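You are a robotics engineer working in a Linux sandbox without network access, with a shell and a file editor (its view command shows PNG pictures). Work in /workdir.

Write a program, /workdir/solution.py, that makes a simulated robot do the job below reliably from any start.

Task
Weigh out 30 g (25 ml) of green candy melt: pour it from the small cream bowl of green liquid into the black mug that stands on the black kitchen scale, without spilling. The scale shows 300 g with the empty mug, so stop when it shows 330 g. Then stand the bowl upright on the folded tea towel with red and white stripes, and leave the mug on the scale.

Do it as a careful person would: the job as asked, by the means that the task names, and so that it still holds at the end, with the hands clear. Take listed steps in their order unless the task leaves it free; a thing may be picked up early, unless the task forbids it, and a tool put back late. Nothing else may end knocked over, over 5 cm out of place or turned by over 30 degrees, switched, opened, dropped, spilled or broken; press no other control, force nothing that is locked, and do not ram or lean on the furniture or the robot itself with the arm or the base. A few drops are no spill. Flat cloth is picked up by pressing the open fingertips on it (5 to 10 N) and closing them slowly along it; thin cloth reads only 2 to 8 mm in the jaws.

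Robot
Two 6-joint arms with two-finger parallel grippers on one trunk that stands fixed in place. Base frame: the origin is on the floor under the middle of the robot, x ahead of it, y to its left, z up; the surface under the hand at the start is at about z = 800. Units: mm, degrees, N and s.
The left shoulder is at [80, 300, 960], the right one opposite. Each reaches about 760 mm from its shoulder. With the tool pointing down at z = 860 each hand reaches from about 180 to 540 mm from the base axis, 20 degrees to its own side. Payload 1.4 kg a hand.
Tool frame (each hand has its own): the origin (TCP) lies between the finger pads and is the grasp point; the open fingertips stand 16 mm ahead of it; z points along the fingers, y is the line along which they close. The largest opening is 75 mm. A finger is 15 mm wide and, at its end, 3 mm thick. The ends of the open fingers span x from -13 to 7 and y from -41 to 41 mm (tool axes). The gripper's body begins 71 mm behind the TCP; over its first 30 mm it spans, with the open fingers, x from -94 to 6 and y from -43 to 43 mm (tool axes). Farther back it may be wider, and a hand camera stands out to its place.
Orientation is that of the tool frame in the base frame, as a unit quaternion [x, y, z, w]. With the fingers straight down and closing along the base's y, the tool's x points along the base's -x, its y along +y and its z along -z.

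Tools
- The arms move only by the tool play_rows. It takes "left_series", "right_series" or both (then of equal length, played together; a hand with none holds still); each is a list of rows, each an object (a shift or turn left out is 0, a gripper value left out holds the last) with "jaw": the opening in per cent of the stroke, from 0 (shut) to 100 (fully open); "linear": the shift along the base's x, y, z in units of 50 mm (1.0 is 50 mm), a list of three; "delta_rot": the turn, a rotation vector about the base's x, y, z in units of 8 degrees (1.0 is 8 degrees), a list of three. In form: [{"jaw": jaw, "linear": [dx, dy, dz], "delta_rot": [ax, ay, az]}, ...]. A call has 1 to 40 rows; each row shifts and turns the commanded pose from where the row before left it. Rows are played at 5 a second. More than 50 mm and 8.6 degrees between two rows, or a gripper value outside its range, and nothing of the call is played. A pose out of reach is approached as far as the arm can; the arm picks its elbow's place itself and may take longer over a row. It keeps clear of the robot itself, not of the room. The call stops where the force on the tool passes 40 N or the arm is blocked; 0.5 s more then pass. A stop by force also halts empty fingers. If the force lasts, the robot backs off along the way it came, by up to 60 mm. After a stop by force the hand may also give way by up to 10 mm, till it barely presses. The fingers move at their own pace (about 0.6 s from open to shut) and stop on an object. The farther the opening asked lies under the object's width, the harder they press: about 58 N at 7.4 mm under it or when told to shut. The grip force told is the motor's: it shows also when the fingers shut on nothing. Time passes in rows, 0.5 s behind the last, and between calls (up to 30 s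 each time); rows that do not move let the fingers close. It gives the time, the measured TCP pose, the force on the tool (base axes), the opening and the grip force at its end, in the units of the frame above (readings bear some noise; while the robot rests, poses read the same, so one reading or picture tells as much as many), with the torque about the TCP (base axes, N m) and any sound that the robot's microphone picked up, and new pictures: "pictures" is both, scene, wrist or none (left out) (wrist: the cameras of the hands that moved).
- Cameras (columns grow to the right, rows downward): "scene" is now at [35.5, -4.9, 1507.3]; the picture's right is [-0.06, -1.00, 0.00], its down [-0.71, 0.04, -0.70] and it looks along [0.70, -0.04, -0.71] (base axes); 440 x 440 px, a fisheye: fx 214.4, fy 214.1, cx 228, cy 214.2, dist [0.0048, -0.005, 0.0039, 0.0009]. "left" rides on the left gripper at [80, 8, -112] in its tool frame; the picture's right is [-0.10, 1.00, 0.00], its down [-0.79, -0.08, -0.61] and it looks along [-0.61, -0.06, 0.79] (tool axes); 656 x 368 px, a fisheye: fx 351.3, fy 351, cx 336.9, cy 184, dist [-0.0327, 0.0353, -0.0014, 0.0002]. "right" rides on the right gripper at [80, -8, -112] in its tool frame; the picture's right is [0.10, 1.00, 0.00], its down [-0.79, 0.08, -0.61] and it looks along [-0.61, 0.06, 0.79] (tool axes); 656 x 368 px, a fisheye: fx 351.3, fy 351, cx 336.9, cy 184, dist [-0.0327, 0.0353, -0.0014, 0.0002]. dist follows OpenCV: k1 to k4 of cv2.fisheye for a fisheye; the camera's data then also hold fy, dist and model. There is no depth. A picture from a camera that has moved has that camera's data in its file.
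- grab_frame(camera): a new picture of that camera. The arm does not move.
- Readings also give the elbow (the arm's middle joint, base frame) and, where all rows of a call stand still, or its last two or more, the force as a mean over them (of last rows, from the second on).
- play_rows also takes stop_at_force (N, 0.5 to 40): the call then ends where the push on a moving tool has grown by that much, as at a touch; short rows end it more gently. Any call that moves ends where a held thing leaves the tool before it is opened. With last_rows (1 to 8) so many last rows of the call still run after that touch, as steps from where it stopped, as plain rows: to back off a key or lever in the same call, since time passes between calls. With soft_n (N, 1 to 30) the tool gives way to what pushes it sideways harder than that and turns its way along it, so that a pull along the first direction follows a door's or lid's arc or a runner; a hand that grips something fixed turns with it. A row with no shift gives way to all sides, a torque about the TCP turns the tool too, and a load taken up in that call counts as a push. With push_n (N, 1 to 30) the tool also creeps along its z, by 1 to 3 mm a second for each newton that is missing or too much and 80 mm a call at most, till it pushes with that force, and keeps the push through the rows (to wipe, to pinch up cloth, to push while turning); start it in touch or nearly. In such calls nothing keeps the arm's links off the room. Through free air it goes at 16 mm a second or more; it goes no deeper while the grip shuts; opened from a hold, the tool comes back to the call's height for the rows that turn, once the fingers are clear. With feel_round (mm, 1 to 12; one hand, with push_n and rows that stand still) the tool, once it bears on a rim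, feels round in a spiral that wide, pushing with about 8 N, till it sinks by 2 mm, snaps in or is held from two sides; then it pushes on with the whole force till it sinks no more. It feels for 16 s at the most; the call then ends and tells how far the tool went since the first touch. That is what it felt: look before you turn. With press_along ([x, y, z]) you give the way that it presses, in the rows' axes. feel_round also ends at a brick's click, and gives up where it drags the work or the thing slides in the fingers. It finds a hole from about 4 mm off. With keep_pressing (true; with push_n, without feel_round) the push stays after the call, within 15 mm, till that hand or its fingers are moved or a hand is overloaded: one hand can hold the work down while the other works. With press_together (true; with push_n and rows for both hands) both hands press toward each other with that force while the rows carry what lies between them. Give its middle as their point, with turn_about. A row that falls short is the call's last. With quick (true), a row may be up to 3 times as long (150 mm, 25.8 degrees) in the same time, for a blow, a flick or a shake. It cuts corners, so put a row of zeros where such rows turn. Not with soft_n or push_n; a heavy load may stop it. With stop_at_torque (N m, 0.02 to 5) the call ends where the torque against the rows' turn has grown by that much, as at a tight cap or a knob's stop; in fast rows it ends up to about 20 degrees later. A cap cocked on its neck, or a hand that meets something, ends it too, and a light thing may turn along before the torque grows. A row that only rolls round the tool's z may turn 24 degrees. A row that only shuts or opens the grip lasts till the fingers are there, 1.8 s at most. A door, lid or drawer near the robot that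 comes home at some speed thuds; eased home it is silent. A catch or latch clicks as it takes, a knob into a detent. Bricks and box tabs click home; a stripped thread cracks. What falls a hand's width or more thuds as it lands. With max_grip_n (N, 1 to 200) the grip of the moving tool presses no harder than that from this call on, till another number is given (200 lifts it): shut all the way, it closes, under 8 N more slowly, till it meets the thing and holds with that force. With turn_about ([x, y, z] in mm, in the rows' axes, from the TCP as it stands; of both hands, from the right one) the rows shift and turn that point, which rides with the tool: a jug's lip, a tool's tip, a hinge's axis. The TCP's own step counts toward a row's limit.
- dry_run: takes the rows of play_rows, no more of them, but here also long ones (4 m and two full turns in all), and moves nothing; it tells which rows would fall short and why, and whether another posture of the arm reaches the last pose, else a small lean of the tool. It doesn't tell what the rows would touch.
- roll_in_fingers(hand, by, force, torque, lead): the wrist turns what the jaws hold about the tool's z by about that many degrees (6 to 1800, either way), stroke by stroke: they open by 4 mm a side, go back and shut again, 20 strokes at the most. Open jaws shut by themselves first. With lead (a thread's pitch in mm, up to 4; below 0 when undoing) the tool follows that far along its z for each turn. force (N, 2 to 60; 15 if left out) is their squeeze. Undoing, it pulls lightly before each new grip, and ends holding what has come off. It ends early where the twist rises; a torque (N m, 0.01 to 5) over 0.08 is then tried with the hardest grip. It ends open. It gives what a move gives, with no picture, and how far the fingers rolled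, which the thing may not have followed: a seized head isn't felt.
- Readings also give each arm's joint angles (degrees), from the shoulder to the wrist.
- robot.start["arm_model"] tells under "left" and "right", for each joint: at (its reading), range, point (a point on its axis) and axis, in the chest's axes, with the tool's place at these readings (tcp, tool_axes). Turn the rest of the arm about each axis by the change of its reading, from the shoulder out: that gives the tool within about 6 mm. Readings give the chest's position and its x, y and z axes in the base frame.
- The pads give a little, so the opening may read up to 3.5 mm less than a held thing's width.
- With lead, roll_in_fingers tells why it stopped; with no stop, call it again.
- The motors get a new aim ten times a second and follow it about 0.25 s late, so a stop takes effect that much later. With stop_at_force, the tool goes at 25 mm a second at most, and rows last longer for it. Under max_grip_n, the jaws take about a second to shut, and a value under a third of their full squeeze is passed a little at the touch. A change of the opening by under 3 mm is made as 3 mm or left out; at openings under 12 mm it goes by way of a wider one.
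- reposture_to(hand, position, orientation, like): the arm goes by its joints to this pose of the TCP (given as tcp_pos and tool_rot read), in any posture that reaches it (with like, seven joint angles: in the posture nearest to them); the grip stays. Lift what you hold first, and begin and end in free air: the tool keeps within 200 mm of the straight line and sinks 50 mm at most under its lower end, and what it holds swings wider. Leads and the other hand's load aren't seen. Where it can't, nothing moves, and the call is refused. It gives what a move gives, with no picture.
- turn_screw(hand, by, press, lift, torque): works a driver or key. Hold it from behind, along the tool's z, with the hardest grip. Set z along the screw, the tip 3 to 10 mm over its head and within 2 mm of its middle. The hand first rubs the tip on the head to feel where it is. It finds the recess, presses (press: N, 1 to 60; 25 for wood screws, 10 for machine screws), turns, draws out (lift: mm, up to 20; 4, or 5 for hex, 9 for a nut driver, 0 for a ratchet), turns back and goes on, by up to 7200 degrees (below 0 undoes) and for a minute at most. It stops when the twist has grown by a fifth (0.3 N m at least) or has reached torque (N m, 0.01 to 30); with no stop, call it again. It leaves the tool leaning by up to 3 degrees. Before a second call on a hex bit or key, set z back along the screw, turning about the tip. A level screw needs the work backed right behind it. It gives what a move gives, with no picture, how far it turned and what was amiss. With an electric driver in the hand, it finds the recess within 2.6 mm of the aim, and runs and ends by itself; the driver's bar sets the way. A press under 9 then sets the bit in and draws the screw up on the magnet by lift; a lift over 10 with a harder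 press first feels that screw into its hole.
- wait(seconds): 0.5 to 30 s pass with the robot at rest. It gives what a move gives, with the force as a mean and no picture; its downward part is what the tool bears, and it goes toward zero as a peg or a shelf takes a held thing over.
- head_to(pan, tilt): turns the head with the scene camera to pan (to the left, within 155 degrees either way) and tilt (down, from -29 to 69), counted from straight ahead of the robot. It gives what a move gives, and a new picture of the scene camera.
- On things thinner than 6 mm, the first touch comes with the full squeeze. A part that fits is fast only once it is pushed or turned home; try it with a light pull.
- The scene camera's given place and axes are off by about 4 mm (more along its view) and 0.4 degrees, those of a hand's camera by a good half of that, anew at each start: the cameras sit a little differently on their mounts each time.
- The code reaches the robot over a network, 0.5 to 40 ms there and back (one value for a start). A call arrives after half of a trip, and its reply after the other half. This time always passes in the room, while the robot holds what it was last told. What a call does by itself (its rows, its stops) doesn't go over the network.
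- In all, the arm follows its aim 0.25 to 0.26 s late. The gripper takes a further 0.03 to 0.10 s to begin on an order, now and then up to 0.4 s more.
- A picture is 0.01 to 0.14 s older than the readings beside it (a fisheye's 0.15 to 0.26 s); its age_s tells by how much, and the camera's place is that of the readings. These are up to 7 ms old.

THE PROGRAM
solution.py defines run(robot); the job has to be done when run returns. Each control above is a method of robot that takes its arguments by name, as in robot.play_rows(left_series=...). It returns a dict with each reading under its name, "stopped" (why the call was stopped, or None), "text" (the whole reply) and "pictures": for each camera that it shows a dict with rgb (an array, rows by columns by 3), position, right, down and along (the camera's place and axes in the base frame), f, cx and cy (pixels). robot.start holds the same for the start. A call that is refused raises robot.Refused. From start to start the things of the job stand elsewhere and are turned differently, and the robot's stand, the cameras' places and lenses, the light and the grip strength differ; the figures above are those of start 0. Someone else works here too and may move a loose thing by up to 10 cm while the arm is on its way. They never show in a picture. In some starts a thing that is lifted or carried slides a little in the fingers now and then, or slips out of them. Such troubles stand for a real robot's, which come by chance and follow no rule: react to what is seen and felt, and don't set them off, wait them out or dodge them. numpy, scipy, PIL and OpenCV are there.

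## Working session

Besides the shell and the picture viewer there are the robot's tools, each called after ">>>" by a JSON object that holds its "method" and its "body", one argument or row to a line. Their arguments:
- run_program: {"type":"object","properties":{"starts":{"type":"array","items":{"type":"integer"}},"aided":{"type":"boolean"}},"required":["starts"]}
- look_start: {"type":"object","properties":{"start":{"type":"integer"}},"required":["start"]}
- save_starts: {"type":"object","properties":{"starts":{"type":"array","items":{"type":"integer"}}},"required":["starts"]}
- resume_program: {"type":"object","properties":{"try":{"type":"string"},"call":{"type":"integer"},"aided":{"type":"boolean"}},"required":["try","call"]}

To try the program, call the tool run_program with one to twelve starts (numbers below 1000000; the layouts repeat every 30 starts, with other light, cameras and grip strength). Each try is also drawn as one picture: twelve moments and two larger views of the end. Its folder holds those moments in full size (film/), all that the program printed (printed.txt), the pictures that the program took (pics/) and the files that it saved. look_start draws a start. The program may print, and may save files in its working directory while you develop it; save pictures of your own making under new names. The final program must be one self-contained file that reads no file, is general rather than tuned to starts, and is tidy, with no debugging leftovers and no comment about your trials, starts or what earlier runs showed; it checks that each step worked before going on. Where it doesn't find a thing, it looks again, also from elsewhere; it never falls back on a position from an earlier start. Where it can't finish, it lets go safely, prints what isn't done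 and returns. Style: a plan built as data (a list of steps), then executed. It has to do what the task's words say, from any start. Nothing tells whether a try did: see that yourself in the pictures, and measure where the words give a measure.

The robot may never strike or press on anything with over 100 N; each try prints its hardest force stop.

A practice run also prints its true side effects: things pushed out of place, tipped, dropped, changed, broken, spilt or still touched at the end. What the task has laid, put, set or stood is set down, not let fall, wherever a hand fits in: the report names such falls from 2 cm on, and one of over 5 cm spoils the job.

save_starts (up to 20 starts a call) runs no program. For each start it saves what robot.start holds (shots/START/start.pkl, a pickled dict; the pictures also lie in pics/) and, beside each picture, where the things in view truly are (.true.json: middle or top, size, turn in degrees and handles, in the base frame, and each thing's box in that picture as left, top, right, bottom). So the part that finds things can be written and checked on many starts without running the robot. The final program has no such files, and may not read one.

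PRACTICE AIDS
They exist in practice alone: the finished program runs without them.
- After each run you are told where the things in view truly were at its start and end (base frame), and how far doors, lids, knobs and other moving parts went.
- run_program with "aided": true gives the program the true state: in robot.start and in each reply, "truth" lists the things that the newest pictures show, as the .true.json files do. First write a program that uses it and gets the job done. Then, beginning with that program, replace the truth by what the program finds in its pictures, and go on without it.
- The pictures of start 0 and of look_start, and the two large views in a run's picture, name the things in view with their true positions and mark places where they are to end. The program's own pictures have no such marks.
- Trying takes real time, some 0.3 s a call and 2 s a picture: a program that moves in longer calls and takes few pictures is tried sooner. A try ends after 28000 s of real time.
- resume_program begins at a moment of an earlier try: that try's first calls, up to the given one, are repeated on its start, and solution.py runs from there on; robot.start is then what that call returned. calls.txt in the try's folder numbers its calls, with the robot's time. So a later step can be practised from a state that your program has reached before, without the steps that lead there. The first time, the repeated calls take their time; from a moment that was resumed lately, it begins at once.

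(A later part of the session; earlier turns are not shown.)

>>> {"method": "run_program", "body": {
  "starts": [3019,3032,3042,3045]
}}

```text
start 3019: the program ran to its end; ended at 367 s after 299 calls; force stops 0; side effects: none; picture: runs/032_start3019/film.png
truly, at the start (base frame, mm): small bowl middle [652.0, -100.0, 820.0], turned 112.0 degrees; mug middle [453.0, -218.0, 865.0], turned -90.0 degrees; folded tea towel middle [412.0, 124.0, 808.0], turned 158.0 degrees; right eye of the bomb middle [474.0, 343.0, 866.0], turned -136.0 degrees; kitchen scale tare button middle [349.0, -255.0, 819.0], slid to -0.0 (shut 0.0, open 2.0); food brush middle [365.0, 350.0, 803.0], turned -90.0 degrees; chocolate bomb with eyes middle [476.0, 353.0, 833.0], turned -110.0 degrees; paper case of the bomb with eyes middle [475.0, 350.0, 814.0], turned -90.0 degrees; kitchen scale middle [435.0, -200.0, 809.0], turned -90.0 degrees; round piping nozzle middle [572.0, -444.0, 814.0], turned -4.0 degrees; round-tip piping bag middle [569.0, -538.0, 820.0]; grass piping nozzle middle [651.0, -444.0, 814.0], turned -177.0 degrees; remote off button middle [616.0, 520.0, 815.0], slid to -0.0 (shut 0.0, open 2.0); candle remote middle [630.0, 520.0, 807.0], turned -90.0 degrees; skeleton hand ornament middle [698.0, 168.0, 821.0], turned -90.0 degrees; remote on button middle [651.0, 520.0, 815.0], slid to -0.0 (shut 0.0, open 2.0)
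truly, at the end (base frame, mm): small bowl middle [394.0, 130.0, 836.0], turned 164.0 degrees; mug middle [453.0, -218.0, 865.0], turned -90.0 degrees; folded tea towel middle [412.0, 124.0, 808.0], turned 158.0 degrees; food brush middle [365.0, 350.0, 803.0], turned -90.0 degrees; kitchen scale tare button middle [349.0, -255.0, 819.0], slid to -0.0 (shut 0.0, open 2.0); chocolate bomb with eyes middle [476.0, 353.0, 833.0], turned -110.0 degrees; paper case of the bomb with eyes middle [475.0, 350.0, 814.0], turned -90.0 degrees; kitchen scale middle [435.0, -200.0, 809.0], turned -90.0 degrees; round piping nozzle middle [572.0, -444.0, 814.0], turned -4.0 degrees; round-tip piping bag middle [569.0, -538.0, 820.0]; grass piping nozzle middle [651.0, -444.0, 814.0], turned -177.0 degrees; candle remote middle [630.0, 520.0, 807.0], turned -90.0 degrees; grass-tip piping bag middle [652.0, -538.0, 821.0]; sponge middle [595.0, 670.0, 816.0]
truly, parts that move: kitchen scale tare button slides from 0 (shut) to 2 (open) mm: -0 at the start, -0 to -0 on the way, -0 at the end; remote off button slides from 0 (shut) to 2 (open) mm: -0 at the start, -0 to -0 on the way, -0 at the end; remote on button slides from 0 (shut) to 2 (open) mm: -0 at the start, -0 to -0 on the way, -0 at the end; dial turns from 0 (shut) to 355 (open) degrees: 0 at the start, 0 to 0 on the way, 0 at the end
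FAKE bowl [ 8.1 41.5  0. ]
Could not pick up the bowl: the bowl does not stand where it was seen.
FAKE mug [ 0.2 60.5  0. ]
Could not bring the bowl over the mug: the mug does not stand where it was seen.
FAKE towel [-15.3 -37.5   0. ]
FAKE regrip
Could not pour until the scale shows 330 g: the towel does not lie where it was seen.
Done: the scale shows 329 g and the bowl stands on the towel.

start 3032: the program ran to its end; ended at 412 s after 327 calls; force stops 0; side effects: none; picture: runs/032_start3032/film.png
truly, at the start (base frame, mm): small bowl middle [650.0, -77.0, 820.0], turned 27.0 degrees; mug middle [353.0, -268.0, 865.0], turned -90.0 degrees; folded tea towel middle [300.0, 51.0, 808.0], turned 122.0 degrees; right eye of the bomb middle [374.0, 293.0, 866.0], turned -136.0 degrees; left eye of the bomb middle [372.0, 311.0, 866.0], turned -99.0 degrees; chocolate bomb with eyes middle [376.0, 303.0, 833.0], turned -110.0 degrees; paper case of the bomb with eyes middle [375.0, 300.0, 814.0], turned -90.0 degrees; short flameless candle middle [648.0, -288.0, 875.0], turned -50.0 degrees; food brush middle [265.0, 300.0, 803.0], turned -90.0 degrees; kitchen scale middle [335.0, -250.0, 809.0], turned -90.0 degrees; round piping nozzle middle [472.0, -494.0, 814.0], turned -4.0 degrees; grass piping nozzle middle [551.0, -494.0, 814.0], turned -177.0 degrees; remote off button middle [516.0, 470.0, 815.0], slid to -0.0 (shut 0.0, open 2.0); candle remote middle [530.0, 470.0, 807.0], turned -90.0 degrees; remote on button middle [551.0, 470.0, 815.0], slid to -0.0 (shut 0.0, open 2.0); candy eye middle [631.0, -498.0, 806.0], turned 40.0 degrees
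truly, at the end (base frame, mm): small bowl middle [304.0, 51.0, 836.0], turned 71.0 degrees; mug middle [353.0, -268.0, 865.0], turned -90.0 degrees; folded tea towel middle [300.0, 51.0, 808.0], turned 122.0 degrees; kitchen scale tare button middle [249.0, -305.0, 819.0], slid to -0.0 (shut 0.0, open 2.0); chocolate bomb with eyes middle [376.0, 303.0, 833.0], turned -110.0 degrees; paper case of the bomb with eyes middle [375.0, 300.0, 814.0], turned -90.0 degrees; food brush middle [265.0, 300.0, 803.0], turned -90.0 degrees; kitchen scale middle [335.0, -250.0, 809.0], turned -90.0 degrees; round piping nozzle middle [472.0, -494.0, 814.0], turned -4.0 degrees; candle remote middle [530.0, 470.0, 807.0], turned -90.0 degrees; round-tip piping bag middle [469.0, -588.0, 820.0]; grass piping nozzle middle [551.0, -494.0, 814.0], turned -177.0 degrees; sponge middle [495.0, 620.0, 816.0]; grass-tip piping bag middle [552.0, -588.0, 821.0]; soiled paper case middle [610.0, 525.0, 814.0], turned -50.0 degrees; short flameless candle middle [648.0, -288.0, 875.0], turned -50.0 degrees
truly, parts that move: remote off button slides from 0 (shut) to 2 (open) mm: -0 at the start, -0 to -0 on the way, -0 at the end; remote on button slides from 0 (shut) to 2 (open) mm: -0 at the start, -0 to -0 on the way, -0 at the end; kitchen scale tare button slides from 0 (shut) to 2 (open) mm: -0 at the start, -0 to -0 on the way, -0 at the end; dial turns from 0 (shut) to 355 (open) degrees: 0 at the start, 0 to 0 on the way, 0 at the end; string lights switch slides from -12 (shut) to 0 (open) mm: -0 at the start, -0 to -0 on the way, -0 at the end
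FAKE bowl [41.8 74.2  0. ]
Could not pick up the bowl: the bowl does not stand where it was seen.
FAKE mug [-6.7 25.7  0. ]
FAKE regrip
Could not pour until the scale shows 330 g: the hold was no longer good, so the bowl was put down.
FAKE towel [ 94.6 -12.7   0. ]
Could not stand the bowl on the towel: the towel does not lie where it was seen.
Done: the scale shows 329 g and the bowl stands on the towel.

start 3042: the program ran to its end; ended at 356 s after 288 calls; force stops 0; side effects: none; picture: runs/032_start3042/film.png
truly, at the start (base frame, mm): small bowl middle [755.0, 48.0, 820.0], turned 176.0 degrees; mug middle [453.0, -118.0, 865.0], turned -90.0 degrees; folded tea towel middle [393.0, 124.0, 808.0], turned 14.0 degrees; kitchen scale tare button middle [349.0, -155.0, 819.0], slid to -0.0 (shut 0.0, open 2.0); right eye of the bomb middle [474.0, 443.0, 866.0], turned -136.0 degrees; food brush middle [365.0, 450.0, 803.0], turned -90.0 degrees; left eye of the bomb middle [472.0, 461.0, 866.0], turned -99.0 degrees; chocolate bomb with eyes middle [476.0, 453.0, 833.0], turned -110.0 degrees; paper case of the bomb with eyes middle [475.0, 450.0, 814.0], turned -90.0 degrees; round piping nozzle middle [572.0, -344.0, 814.0], turned -4.0 degrees; kitchen scale middle [435.0, -100.0, 809.0], turned -90.0 degrees; round-tip piping bag middle [569.0, -438.0, 820.0]; grass piping nozzle middle [651.0, -344.0, 814.0], turned -177.0 degrees; grass-tip piping bag middle [652.0, -438.0, 821.0]; skeleton hand ornament middle [698.0, 268.0, 821.0], turned -90.0 degrees; eye dish middle [755.0, -360.0, 807.0], turned -90.0 degrees
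truly, at the end (base frame, mm): small bowl middle [383.0, 115.0, 836.0], turned 119.0 degrees; mug middle [453.0, -118.0, 865.0], turned -90.0 degrees; folded tea towel middle [393.0, 124.0, 808.0], turned 15.0 degrees; food brush middle [365.0, 450.0, 803.0], turned -90.0 degrees; right eye of the bomb middle [474.0, 443.0, 866.0], turned -136.0 degrees; left eye of the bomb middle [472.0, 461.0, 866.0], turned -99.0 degrees; chocolate bomb with eyes middle [476.0, 453.0, 833.0], turned -110.0 degrees; paper case of the bomb with eyes middle [475.0, 450.0, 814.0], turned -90.0 degrees; kitchen scale tare button middle [349.0, -155.0, 819.0], slid to -0.0 (shut 0.0, open 2.0); round-tip piping bag middle [569.0, -438.0, 820.0]; round piping nozzle middle [572.0, -344.0, 814.0], turned -4.0 degrees; kitchen scale middle [435.0, -100.0, 809.0], turned -90.0 degrees; grass-tip piping bag middle [652.0, -438.0, 821.0]; grass piping nozzle middle [651.0, -344.0, 814.0], turned -177.0 degrees; candle remote middle [630.0, 620.0, 807.0], turned -90.0 degrees
truly, parts that move: kitchen scale tare button slides from 0 (shut) to 2 (open) mm: -0 at the start, -0 to -0 on the way, -0 at the end; remote off button slides from 0 (shut) to 2 (open) mm: -0 at the start, -0 to -0 on the way, -0 at the end
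FAKE bowl [69.7 -2.1  0. ]
Could not pick up the bowl: the bowl does not stand where it was seen.
FAKE mug [11.5 24.2  0. ]
FAKE regrip
Could not pour until the scale shows 330 g: the hold was no longer good, so the bowl was put down.
FAKE towel [-16.5 -62.9   0. ]
Could not stand the bowl on the towel: the towel does not lie where it was seen.
Done: the scale shows 330 g and the bowl stands on the towel.

start 3045: the program ran to its end; ended at 406 s after 342 calls; force stops 0; side effects: none; picture: runs/032_start3045/film.png
truly, at the start (base frame, mm): small bowl middle [587.0, -118.0, 820.0], turned -172.0 degrees; mug middle [353.0, -218.0, 865.0], turned -90.0 degrees; folded tea towel middle [311.0, 70.0, 808.0], turned 163.0 degrees; right eye of the bomb middle [374.0, 343.0, 866.0], turned -136.0 degrees; left eye of the bomb middle [372.0, 361.0, 866.0], turned -99.0 degrees; chocolate bomb with eyes middle [376.0, 353.0, 833.0], turned -110.0 degrees; paper case of the bomb with eyes middle [375.0, 350.0, 814.0], turned -90.0 degrees; kitchen scale middle [335.0, -200.0, 809.0], turned -90.0 degrees; food brush middle [265.0, 350.0, 803.0], turned -90.0 degrees; kitchen scale tare button middle [249.0, -255.0, 819.0], slid to -0.0 (shut 0.0, open 2.0); round piping nozzle middle [472.0, -444.0, 814.0], turned -4.0 degrees; grass piping nozzle middle [551.0, -444.0, 814.0], turned -177.0 degrees; skeleton hand ornament middle [598.0, 168.0, 821.0], turned -90.0 degrees; remote off button middle [516.0, 520.0, 815.0], slid to -0.0 (shut 0.0, open 2.0); round-tip piping bag middle [469.0, -538.0, 820.0]; short flameless candle middle [648.0, -238.0, 875.0], turned -50.0 degrees
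truly, at the end (base frame, mm): small bowl middle [309.0, 71.0, 836.0], turned -174.0 degrees; mug middle [353.0, -218.0, 865.0], turned -90.0 degrees; folded tea towel middle [311.0, 70.0, 808.0], turned 163.0 degrees; chocolate bomb with eyes middle [376.0, 353.0, 833.0], turned -110.0 degrees; food brush middle [265.0, 350.0, 803.0], turned -90.0 degrees; paper case of the bomb with eyes middle [375.0, 350.0, 814.0], turned -90.0 degrees; kitchen scale tare button middle [249.0, -255.0, 819.0], slid to -0.0 (shut 0.0, open 2.0); round piping nozzle middle [472.0, -444.0, 814.0], turned -4.0 degrees; kitchen scale middle [335.0, -200.0, 809.0], turned -90.0 degrees; round-tip piping bag middle [469.0, -538.0, 820.0]; grass piping nozzle middle [551.0, -444.0, 814.0], turned -177.0 degrees; candle remote middle [530.0, 520.0, 807.0], turned -90.0 degrees; grass-tip piping bag middle [552.0, -538.0, 821.0]; short flameless candle middle [648.0, -238.0, 875.0], turned -50.0 degrees; eye dish middle [655.0, -460.0, 807.0], turned -90.0 degrees; soiled paper case middle [610.0, 575.0, 814.0], turned -50.0 degrees
truly, parts that move: kitchen scale tare button slides from 0 (shut) to 2 (open) mm: -0 at the start, -0 to -0 on the way, -0 at the end; remote off button slides from 0 (shut) to 2 (open) mm: -0 at the start, -0 to -0 on the way, -0 at the end; remote on button slides from 0 (shut) to 2 (open) mm: -0 at the start, -0 to -0 on the way, -0 at the end; string lights switch slides from -12 (shut) to 0 (open) mm: -0 at the start, -0 to -0 on the way, -0 at the end
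FAKE bowl [ 26.7 -32.8   0. ]
Could not pour until the scale shows 330 g: the hold was no longer good, so the bowl was put down.
FAKE mug [-47.5 -45.9   0. ]
Could not bring the bowl over the mug: the mug does not stand where it was seen.
FAKE towel [-49.2   2.9   0. ]
FAKE regrip
Could not pour until the scale shows 330 g: the towel does not lie where it was seen.
Done: the scale shows 331 g and the bowl stands on the towel.
```

```bash
cd /workdir; ls; ls dev | head -100; cat dev/build.sh; wc -l src/*
```

```text
dev
pics
runs
shots
solution.py
src
start0
v
arm.py
base.py
build.sh
d_read_old.py
e1.py
e2.py
e3.py
e4.py
e5.py
e6.py
e7.py
e8.py
fake.py
fake2.py
held.sh
mk.sh
mont.py
mv.py
o.png
p.py
plan.py
pour.sh
read.py
scene.py
see.py
solution_026.py
solution_029.py
src_016
src_017
src_020
src_022
src_026
src_029
t1.py
t10.py
t11.py
t12.py
t13.py
t14.py
t15.py
t16.py
t17.py
t18.py
t19.py
t2.py
t20.py
t21.py
t22.py
t23.py
t24.py
t25.py
t26.py
t27.py
t28.py
t29.py
t3.py
t30.py
t31.py
t32.py
t4.py
t40.py
t41.py
t42.py
t43.py
t5.py
t50.py
t51.py
t52.py
t53.py
t54.py
t55.py
t56.py
t57.py
t58.py
t59.py
t6.py
t7.py
t8.py
t9.py
u2.py
util.py
v1.py
v10.py
v11.py
v12.py
v13.py
v14.py
v2.py
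v3.py
v4.py
v5.py
v6.py
v7.py
v8.py
v9.py
wrap.py
x1.py
x2.py
x3.py
x4.py
#!/bin/bash
cd /workdir; cat src/[a-z]_*.py $@ > solution.py; python3 -c "import ast;ast.parse(open('solution.py').read())"; wc -l solution.py
  184 src/a_base.py
  218 src/b_see.py
  111 src/c_scene.py
  106 src/d_read.py
  128 src/e_arm.py
  241 src/f_plan.py
  477 src/g_job.py
 1465 total
```

```bash
cd /workdir; cp -r src dev/src_033; dev/build.sh; cat src/a_base.py src/b_see.py | cut -c1-200
```

```text
1465 solution.py
"""Weighs green candy melt into the mug on the scale and stands the bowl on the tea towel.

One hand pinches the bowl's rim and pours; the camera of the other reads the scale.
Lengths are in mm and angles in degrees; a pose is a 4 x 4 matrix.
"""
import collections
import copy
import functools
import itertools
import math

import cv2
import numpy as np
from scipy.spatial.transform import Rotation as Rot

EMPTY_GRAMS, WANTED_GRAMS = 300, 330

TABLE = 800.0
BOWL_R, BOWL_H, WALL_SLOPE = 40.5, 39.0, 19.5
BOWL_PROFILE = np.array([[40.5, -1.5], [39.3, -6], [37.85, -11], [35.8, -16],
                         [33.4, -21.5], [30.2, -27], [27.3, -30.5], [22, -34]])
MUG_R, MUG_H = 39.0, 95.0
SCALE_SIZE, SCALE_H = (220, 170), 18.0
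DISPLAY_SIZE, DISPLAY_X = (24, 62), -86.0
TOWEL_SIDE, TOWEL_H = 160.0, 17.0
CANDLE_R = 38.0

UP = np.array([0.0, 0.0, 1.0])


class Setback(Exception):
    """A step did not work out."""


# ---------------------------------------------------------------- geometry

def unit(v):
    v = np.asarray(v, float)
    return v / np.linalg.norm(v)


def turn(axis, degrees):
    x, y, z = unit(axis)
    k = np.array([[0, -z, y], [z, 0, -x], [-y, x, 0]])
    a = math.radians(degrees)
    return np.eye(3) + math.sin(a) * k + (1 - math.cos(a)) * k @ k


def rotvec(R):
    return np.degrees(Rot.from_matrix(R).as_rotvec())


def from_rotvec(v):
    return Rot.from_rotvec(np.radians(v)).as_matrix()


def pose(p=(0, 0, 0), R=np.eye(3)):
    T = np.eye(4)
    T[:3, 3], T[:3, :3] = p, R
    return T


def level(p, yaw):
    return pose(p, turn(UP, yaw))


def shifted(T, d):
    return pose(T[:3, 3] + d, T[:3, :3])


def apply(T, points):
    return np.asarray(points, float) @ T[:3, :3].T + T[:3, 3]


def blend(A, B, share):
    v = rotvec(B[:3, :3] @ A[:3, :3].T)
    return pose(A[:3, 3] + share * (B[:3, 3] - A[:3, 3]), from_rotvec(share * v) @ A[:3, :3])


def gap(A, B):
    """Distance and angle between two poses."""
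    return np.linalg.norm(B[:3, 3] - A[:3, 3]), np.linalg.norm(rotvec(B[:3, :3] @ A[:3, :3].T))


def heading(a, b):
    return math.degrees(math.atan2(b[1] - a[1], b[0] - a[0]))


def along(yaw):
    return turn(UP, yaw)[:, 0]


def circle(r, z=0.0, n=72):
    a = (np.arange(n) + 0.5) * 2 * np.pi / n
    return np.stack([r * np.cos(a), r * np.sin(a), np.full(n, z)], 1)


def pointing_down(yaw, pitch):
    """Tool axes with the fingers pitched forward from straight down."""
    return turn(UP, yaw) @ turn([0, 1, 0], -pitch) @ np.diag([-1.0, 1.0, -1.0])


class Kinematics:
    """One arm's six moving joints, from the robot's arm model."""
    MOVING = [0, 1, 3, 4, 5, 6]

    def __init__(self, start, hand):
        model = start["arm_model"][hand]
        chest = pose(start["chest position"], np.array(start["chest axes"], float).T)
        self.at = np.array(model["at"])[self.MOVING]
        self.low, self.high = np.array(model["range"])[self.MOVING].T
        self.points = apply(chest, np.array(model["point"])[self.MOVING])
        self.axes = np.array([unit(chest[:3, :3] @ model["axis"][i]) for i in self.MOVING])
        self.tool = chest @ pose(model["tcp"], np.array(model["tool_axes"]).T)
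        self.tool[:3, :3] = Rot.from_matrix(self.tool[:3, :3]).as_matrix()
        self.shoulder = self.points[0]
        self.side = 1 if hand == "left" else -1

    def chain(self, q):
        """The tool's pose, and a point on and the way of each joint's axis."""
        T, points, axes = np.eye(4), [], []
        for point, axis, angle in zip(self.points, self.axes, q - self.at):
            points.append(apply(T, point))
            axes.append(T[:3, :3] @ axis)
            R = turn(axis, angle)
            T = T @ pose(point - R @ point, R)
        return T @ self.tool, np.array(points), np.array(axes)

    def forward(self, q):
        return self.chain(q)[0]

    def inverse(self, goal, q, rounds=40):
        """Joint angles near q for a tool pose, and by how much they miss it."""
        for _ in range(rounds):
            T, points, axes = self.chain(q)
            error = np.r_[goal[:3, 3] - T[:3, 3], 200 * np.radians(rotvec(goal[:3, :3] @ T[:3, :3].T))]
            if np.linalg.norm(error) < 0.05:
                break
            J = np.vstack([np.cross(axes, T[:3, 3] - points).T, 200 * axes.T])
            step = np.degrees(J.T @ np.linalg.solve(J @ J.T + 25 * np.eye(6), error))
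            q = np.clip(q + step * 20 / max(np.abs(step).max(), 20), self.low, self.high)
        return q, float(np.linalg.norm(error))


class Camera:
    """A fisheye picture with its place; `free` marks the pixels that nothing known hides."""

    def __init__(self, picture):
        self.rgb = picture["rgb"]
        self.p = np.array(picture["position"], float)
        self.R = Rot.from_matrix(np.array([picture[k] for k in ("right", "down", "along")], float).T).as_matrix()
        self.f = np.array([picture["f"], picture.get("fy", picture["f"])], float)
        self.c = np.array([picture["cx"], picture["cy"]], float)
        self.k = np.array(picture.get("dist", np.zeros(4)), float)
        self.free = np.pad(np.ones(np.subtract(self.rgb.shape[:2], 6), np.float32), 3)

    def placed(self, T):
        cam = copy.copy(self)
        cam.p, cam.R, cam.free = T[:3, 3], T[:3, :3], self.free.copy()
        return cam

    def bend(self, angle):
        return angle * np.polyval(np.r_[self.k[::-1], 1], angle * angle)

    def project(self, points):
        v = (np.asarray(points, float) - self.p) @ self.R
        r = np.hypot(v[..., 0], v[..., 1]) + 1e-12
        return v[..., :2] * (self.bend(np.arctan2(r, v[..., 2])) / r)[..., None] * self.f + self.c

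    def rays(self, uv):
        m = (np.asarray(uv, float) - self.c) / self.f
        angle = bent = np.hypot(m[..., 0], m[..., 1]) + 1e-12
        for _ in range(8):
            angle = angle - (self.bend(angle) - bent)
        return np.concatenate([m * (np.sin(angle) / bent)[..., None], np.cos(angle)[..., None]], -1) @ self.R.T

    def on_level(self, uv, z):
        rays = self.rays(uv)
        return self.p + rays * ((z - self.p[2]) / rays[..., 2])[..., None]

    def hide_behind(self, corners):
        hull = cv2.convexHull(self.project(corners).round().astype(np.int32))
        cv2.fillConvexPoly(self.free, hull, 0)
        cv2.polylines(self.free, [hull], True, 0, 7)


# ---------------------------------------------------------------- outlines in a hand's picture

FINGER = np.array([[-44.5, 0, -40.5], [-6.5, 0, 14.4], [6.8, 0, 14],
                   [6.8, 2.5, 13.1], [6.8, 7.2, -13.4], [6.8, 21.1, -46.5]])


def sample(img, uv):
    uv = np.asarray(uv, np.float32)
    flat = uv.reshape(-1, uv.shape[-2], 2)
    out = cv2.remap(img, flat[..., 0], flat[..., 1], cv2.INTER_LINEAR, borderMode=cv2.BORDER_REPLICATE)
    return out.reshape(uv.shape[:-1] + img.shape[2:])


def log_colour(rgb, blur=0.7):
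    return np.log(cv2.GaussianBlur(rgb.astype(np.float32), (0, 0), blur) + 12)


def edge_layers(rgb):
    """Log red, green and blue, a greenness that is freed of the room's colour cast, and smoothness."""
    colour = log_colour(rgb)
    green = colour[..., 1] - colour[..., 0]
    green = green - np.median(green[rgb.max(2) > 40]) - 0.3
    yellow = (rgb[..., 0] > 150) & (rgb[..., 1] > 130)
    green = np.where(yellow, np.minimum(green, -0.1), green)
    rough = cv2.GaussianBlur(np.hypot(*np.gradient(colour.mean(2))), (0, 0), 2)
    return np.dstack([colour, green, np.clip(1.6 - rough / 0.06, 0.1, 1)]).astype(np.float32)


def fingers(width):
    """The corners of both fingers in the tool frame."""
    return [FINGER * [1, s, 1] + [0, s * width / 2, 0] for s in (-1, 1)]


def camera_shift(cam, width):
    """How far a hand's camera, given in the tool frame, sits off its place, from the fingers' outline."""
    points, ways = [], []
    for corners in fingers(width):
        for a, b, n in zip(corners, corners[1:], (12, 3, 1, 8, 9)):
            points += [a + (i + 0.5) / n * (b - a) for i in range(n)]
            ways += [unit(b - a)] * n
    points = np.array(points)
    t = cam.project(points + 0.1 * np.array(ways)) - cam.project(points)
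    normals = np.c_[t[:, 1], -t[:, 0]] / np.linalg.norm(t, axis=1)[:, None]
    best = np.zeros(3)
    for step, count, blur, half in ((0.8, 9, 1.3, 2.0), (0.25, 5, 0.7, 1.0)):
        g = np.arange(-count, count + 1) * step
        grid = best + np.stack(np.meshgrid(g, g, 1.4 * g), -1).reshape(-1, 3)
        img = np.sqrt(cv2.GaussianBlur(cam.rgb.astype(np.float32), (0, 0), blur))
        uv = cam.project(points - grid[:, None])
        edge = np.linalg.norm(sample(img, uv + half * normals) - sample(img, uv - half * normals), axis=-1)
        best = grid[(np.sqrt(edge).mean(1) - 0.0004 * (grid ** 2).sum(1)).argmax()]
    return best


def rim_contour(eye, radius, tube, sign):
    """Points and normals of a round rim's outer (sign 1) or inner (-1) outline, and how near each is to the eye."""
    middle, out = circle(radius, -tube), circle(1.0)
    normals = np.cross(np.cross(UP, out), middle - eye)
    normals *= -sign / np.linalg.norm(normals, axis=1)[:, None]
    return middle + tube * normals, normals, (out @ eye) / np.hypot(*eye[:2])


def belly_contour(eye, flank):
    """Points and normals of the outline of the bowl's outer wall on one flank (1 or -1)."""
    radii, heights = BOWL_PROFILE.T
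    z = np.linspace(heights[0] - 1, heights[-1] + 0.5, 30)
    r, slope = np.interp(-z, -heights, radii), np.interp(-z, -heights, np.gradient(radii, heights))
    cosine = (r + slope * (eye[2] - z)) / np.hypot(*eye[:2])
    z, r, slope, cosine = (v[abs(cosine) < 1] for v in (z, r, slope, cosine))
    a = math.atan2(eye[1], eye[0]) + flank * np.arccos(cosine)
    normals = np.c_[np.cos(a), np.sin(a), -slope] / np.hypot(1, slope)[:, None]
    return np.c_[r * np.cos(a), r * np.sin(a), z], normals


def any_edge(inside, outside, deep):
    return 0.8 * np.linalg.norm((inside - outside)[..., :3], axis=-1)


def wall_edge(inside, outside, deep):
    return np.minimum(any_edge(inside, outside, deep), 0.8) * deep[..., 4] ** 2


def bright_edge(inside, outside, deep):
    return 1.3 * (inside - outside)[..., :3].mean(-1)


def far_rim_edge(inside, outside, deep):
    """A rim that is darker than what lies behind it counts for less, since the melt makes such edges too."""
    step = bright_edge(inside, outside, deep)
    not_green = np.clip((0.04 - np.maximum(inside, outside)[..., 3]) / 0.12, 0, 1)
    return np.maximum(step, 0.2 * np.tanh(-step / 0.4)) * not_green


def edge_to_green(inside, outside, deep):
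    return 0.8 * (outside - inside)[..., 3] + 0.4 * (inside - outside)[..., 0]


def bowl_outline(eye):
    """The bowl's outline, seen from eye in its frame, as parts of (points, normals, kind of edge)."""
    parts = [(*belly_contour(eye, flank), wall_edge) for flank in (-1, 1)]
    points, normals, near = rim_contour(eye, BOWL_R - 1.3, 1.3, -1)
    if eye[2] < 0.06 * np.linalg.norm(eye):
        return parts + [(points[near > 0.35], normals[near > 0.35], wall_edge)]
    parts.append((points[near > 0.25], normals[near > 0.25], edge_to_green))
    points, normals, near = rim_contour(eye, BOWL_R - 1.3, 1.3, 1)
    return parts + [(points[near < 0.25], normals[near < 0.25], far_rim_edge)]


def mug_outline(eye):
    points, normals, near = rim_contour(eye, MUG_R - 1.6, 1.0, 1)
    return [(points[near > 0.1], normals[near > 0.1], bright_edge),
            (points[near < 0.1], normals[near < 0.1], any_edge),
            (*rim_contour(eye, MUG_R - 1.6, 1.0, -1)[:2], bright_edge)]


def drawn(cam, T, outline):
    """An outline's parts at pose T as (points, their pixels, normals in the picture, kind of edge)."""
    for points, normals, kind in outline(apply(np.linalg.inv(T), cam.p)):
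        if len(points):
            uv = cam.project(apply(T, points))
            n = cam.project(apply(T, points + 0.1 * normals)) - uv
            yield points, uv, n / (np.linalg.norm(n, axis=1)[:, None] + 1e-12), kind


def edge_strength(cam, layers, uv, n, kind, half):
    return kind(*(sample(layers, uv + d * n) for d in (-half, half, -7))) * sample(cam.free, uv)


def search_outline(cam, layers, T, outline, span):
    """The likeliest places of an outline within span of T. Its shape is drawn anew for each tile of the search."""
    def best_at(middle, far):
        score = sum(np.clip(edge_strength(cam, layers, uv[::2] + grid[:, None], n[::2], kind, 2.0), -0.2, 0.5).sum(1)
                    for _, uv, n, kind in drawn(cam, pose(cam.p + cam.rays(middle) * far, T[:3, :3]), outline))
        return -score.max(), tuple(cam.p + cam.rays(middle + grid[score.argmax()]) * far)

    layers = cv2.GaussianBlur(layers, (0, 0), 1.2)
    away, tiles = np.linalg.norm(T[:3, 3] - cam.p), math.ceil(span / 15)
    pixels = span / tiles / away * cam.f[0]
    s = np.linspace(-pixels, pixels, 2 * math.ceil(pixels / 2.5) + 1)
    grid = np.stack(np.meshgrid(s, s), -1).reshape(-1, 2)
    depths = away * np.exp(np.linspace(-span, span, 2 * math.ceil(span / away / 0.035) + 1) / away)
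    found = []
    for tile in itertools.product(range(1 - tiles, tiles, 2), repeat=2):
        found += sorted(best_at(cam.project(T[:3, 3]) + pixels * np.array(tile), far) for far in depths)[:4]
    return [pose(p, T[:3, :3]) for _, p in sorted(found)[:12]]


def fit_outline(cam, layers, T, outline, prior):
    """The pose near T at which a round thing's outline lies best on the edges, and how well its parts do."""
    def moved(x):
        return pose(T[:3, 3] + x[:3], from_rotvec(T[:3, :2] @ x[3:]) @ T[:3, :3])

    def miss(M):
        return ((cam.project(apply(M, points)) - edges) * normals).sum(1)

    for reach in (7, 5, 3, 2.5):
        s, parts = np.arange(-reach, reach + 0.01, 0.25), []
        for points, uv, n, kind in drawn(cam, T, outline):
            e = edge_strength(cam, layers, uv[:, None] + s[:, None] * n[:, None], n[:, None], kind, 1.0)
            k = (e * np.exp(-0.5 * (s / reach) ** 2)).argmax(1)
            seen = sample(cam.free, uv) > 0.9
            parts.append((points, uv + s[k, None] * n, n, np.clip(e[np.arange(len(k)), k] / 0.4, 0, 1) * seen, seen))
        points, edges, normals, weight, seen = map(np.concatenate, zip(*parts))
        for _ in range(4):
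            trust = weight / np.hypot(1, 4 * miss(T) / reach)
            here, *near = (np.r_[trust * miss(M), prior(M)] for M in [T, *map(moved, 0.01 * np.eye(5))])
            T = moved(np.linalg.lstsq((near - here).T / 0.01, -here, rcond=None)[0])
    good = np.minimum(2 * weight, 1) * np.exp(-0.5 * miss(T) ** 2)
    cuts = np.cumsum([len(part[0]) for part in parts])[:-1]
    shares = [g.sum() / max(v.sum(), 0.7 * len(v)) for g, v in zip(np.split(good, cuts), np.split(seen, cuts))]
    return T, float(np.prod(shares) ** (1 / len(shares)))


def best_fit(cam, guesses, outline, span, prior):
    layers = edge_layers(cam.rgb)
    seeds = guesses + [M for T in guesses for M in search_outline(cam, layers, T, outline, span)]
    fits = [fit_outline(cam, layers, M, outline, prior) for M in seeds]
    return max(fits, key=lambda f: f[1] - 0.005 * (prior(f[0]) ** 2).sum())


def locate(cam, T, outline, span, tilt=2.0):
    """Pose and fit (0 to 1) of a round thing expected within span of T and tilted from it by about tilt."""
    def prior(M):
        return np.r_[np.degrees(M[:3, 2] - T[:3, 2]) / tilt, 2 * (M[:3, 3] - T[:3, 3]) / span]

    return best_fit(cam, [T], outline, span, prior)


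def locate_held(cam, T, tool):
    """Pose and fit of the bowl, which may have slid from T along the flat of the fingers."""
    def prior(M):
        tipped, moved = (M[:3, 2:] - T[:3, 2:]).T @ tool[:3, :3]
        return np.r_[np.degrees(tipped) / [6, 2, 6], moved / [6, 2, 6]]

    tips, normal, guesses = apply(tool, [0, 0, 8]), tool[:3, 1], []
    down_wall = unit(np.cross(normal, np.cross(normal, T[:3, 2])))
    for angle, slide in [(0, 0), (-6, 0), (6, 0), (12, 0), (0, 12), (12, 12), (0, 22), (12, 22)]:
        R = turn(normal, angle)
        guesses.append(pose(tips - R @ tips + slide * down_wall, R) @ T)
    return best_fit(cam, guesses, bowl_outline, 10, prior)


def shows_green(cam, bowl):
    """Whether the opening of a bowl at this pose looks green, and what lies round it doesn't."""
    green = edge_layers(cam.rgb)[..., 3]
    inside, around = (sample(green, cam.project(apply(bowl, circle(r)))) for r in (20, BOWL_R + 6))
    return np.mean(inside > -0.12) > 0.6 and np.mean(around > 0.05) < 0.12


def shows_black_wall(cam, mug):
    """Whether the wall under a mug's rim at this pose looks black, as far as the picture shows it."""
    light, eye = log_colour(cam.rgb).mean(2), apply(np.linalg.inv(mug), cam.p)
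    wall = np.vstack([circle(MUG_R, z) for z in (-4, -9, -14, -19)])
    uv = cam.project(apply(mug, wall[wall[:, :2] @ unit(eye[:2]) > 0.3 * MUG_R]))
    seen = sample(light, uv)[sample(cam.free, uv) > 0.9]
    return len(seen) > 5 and np.percentile(seen, 75) < np.median(light) - 0.5
```

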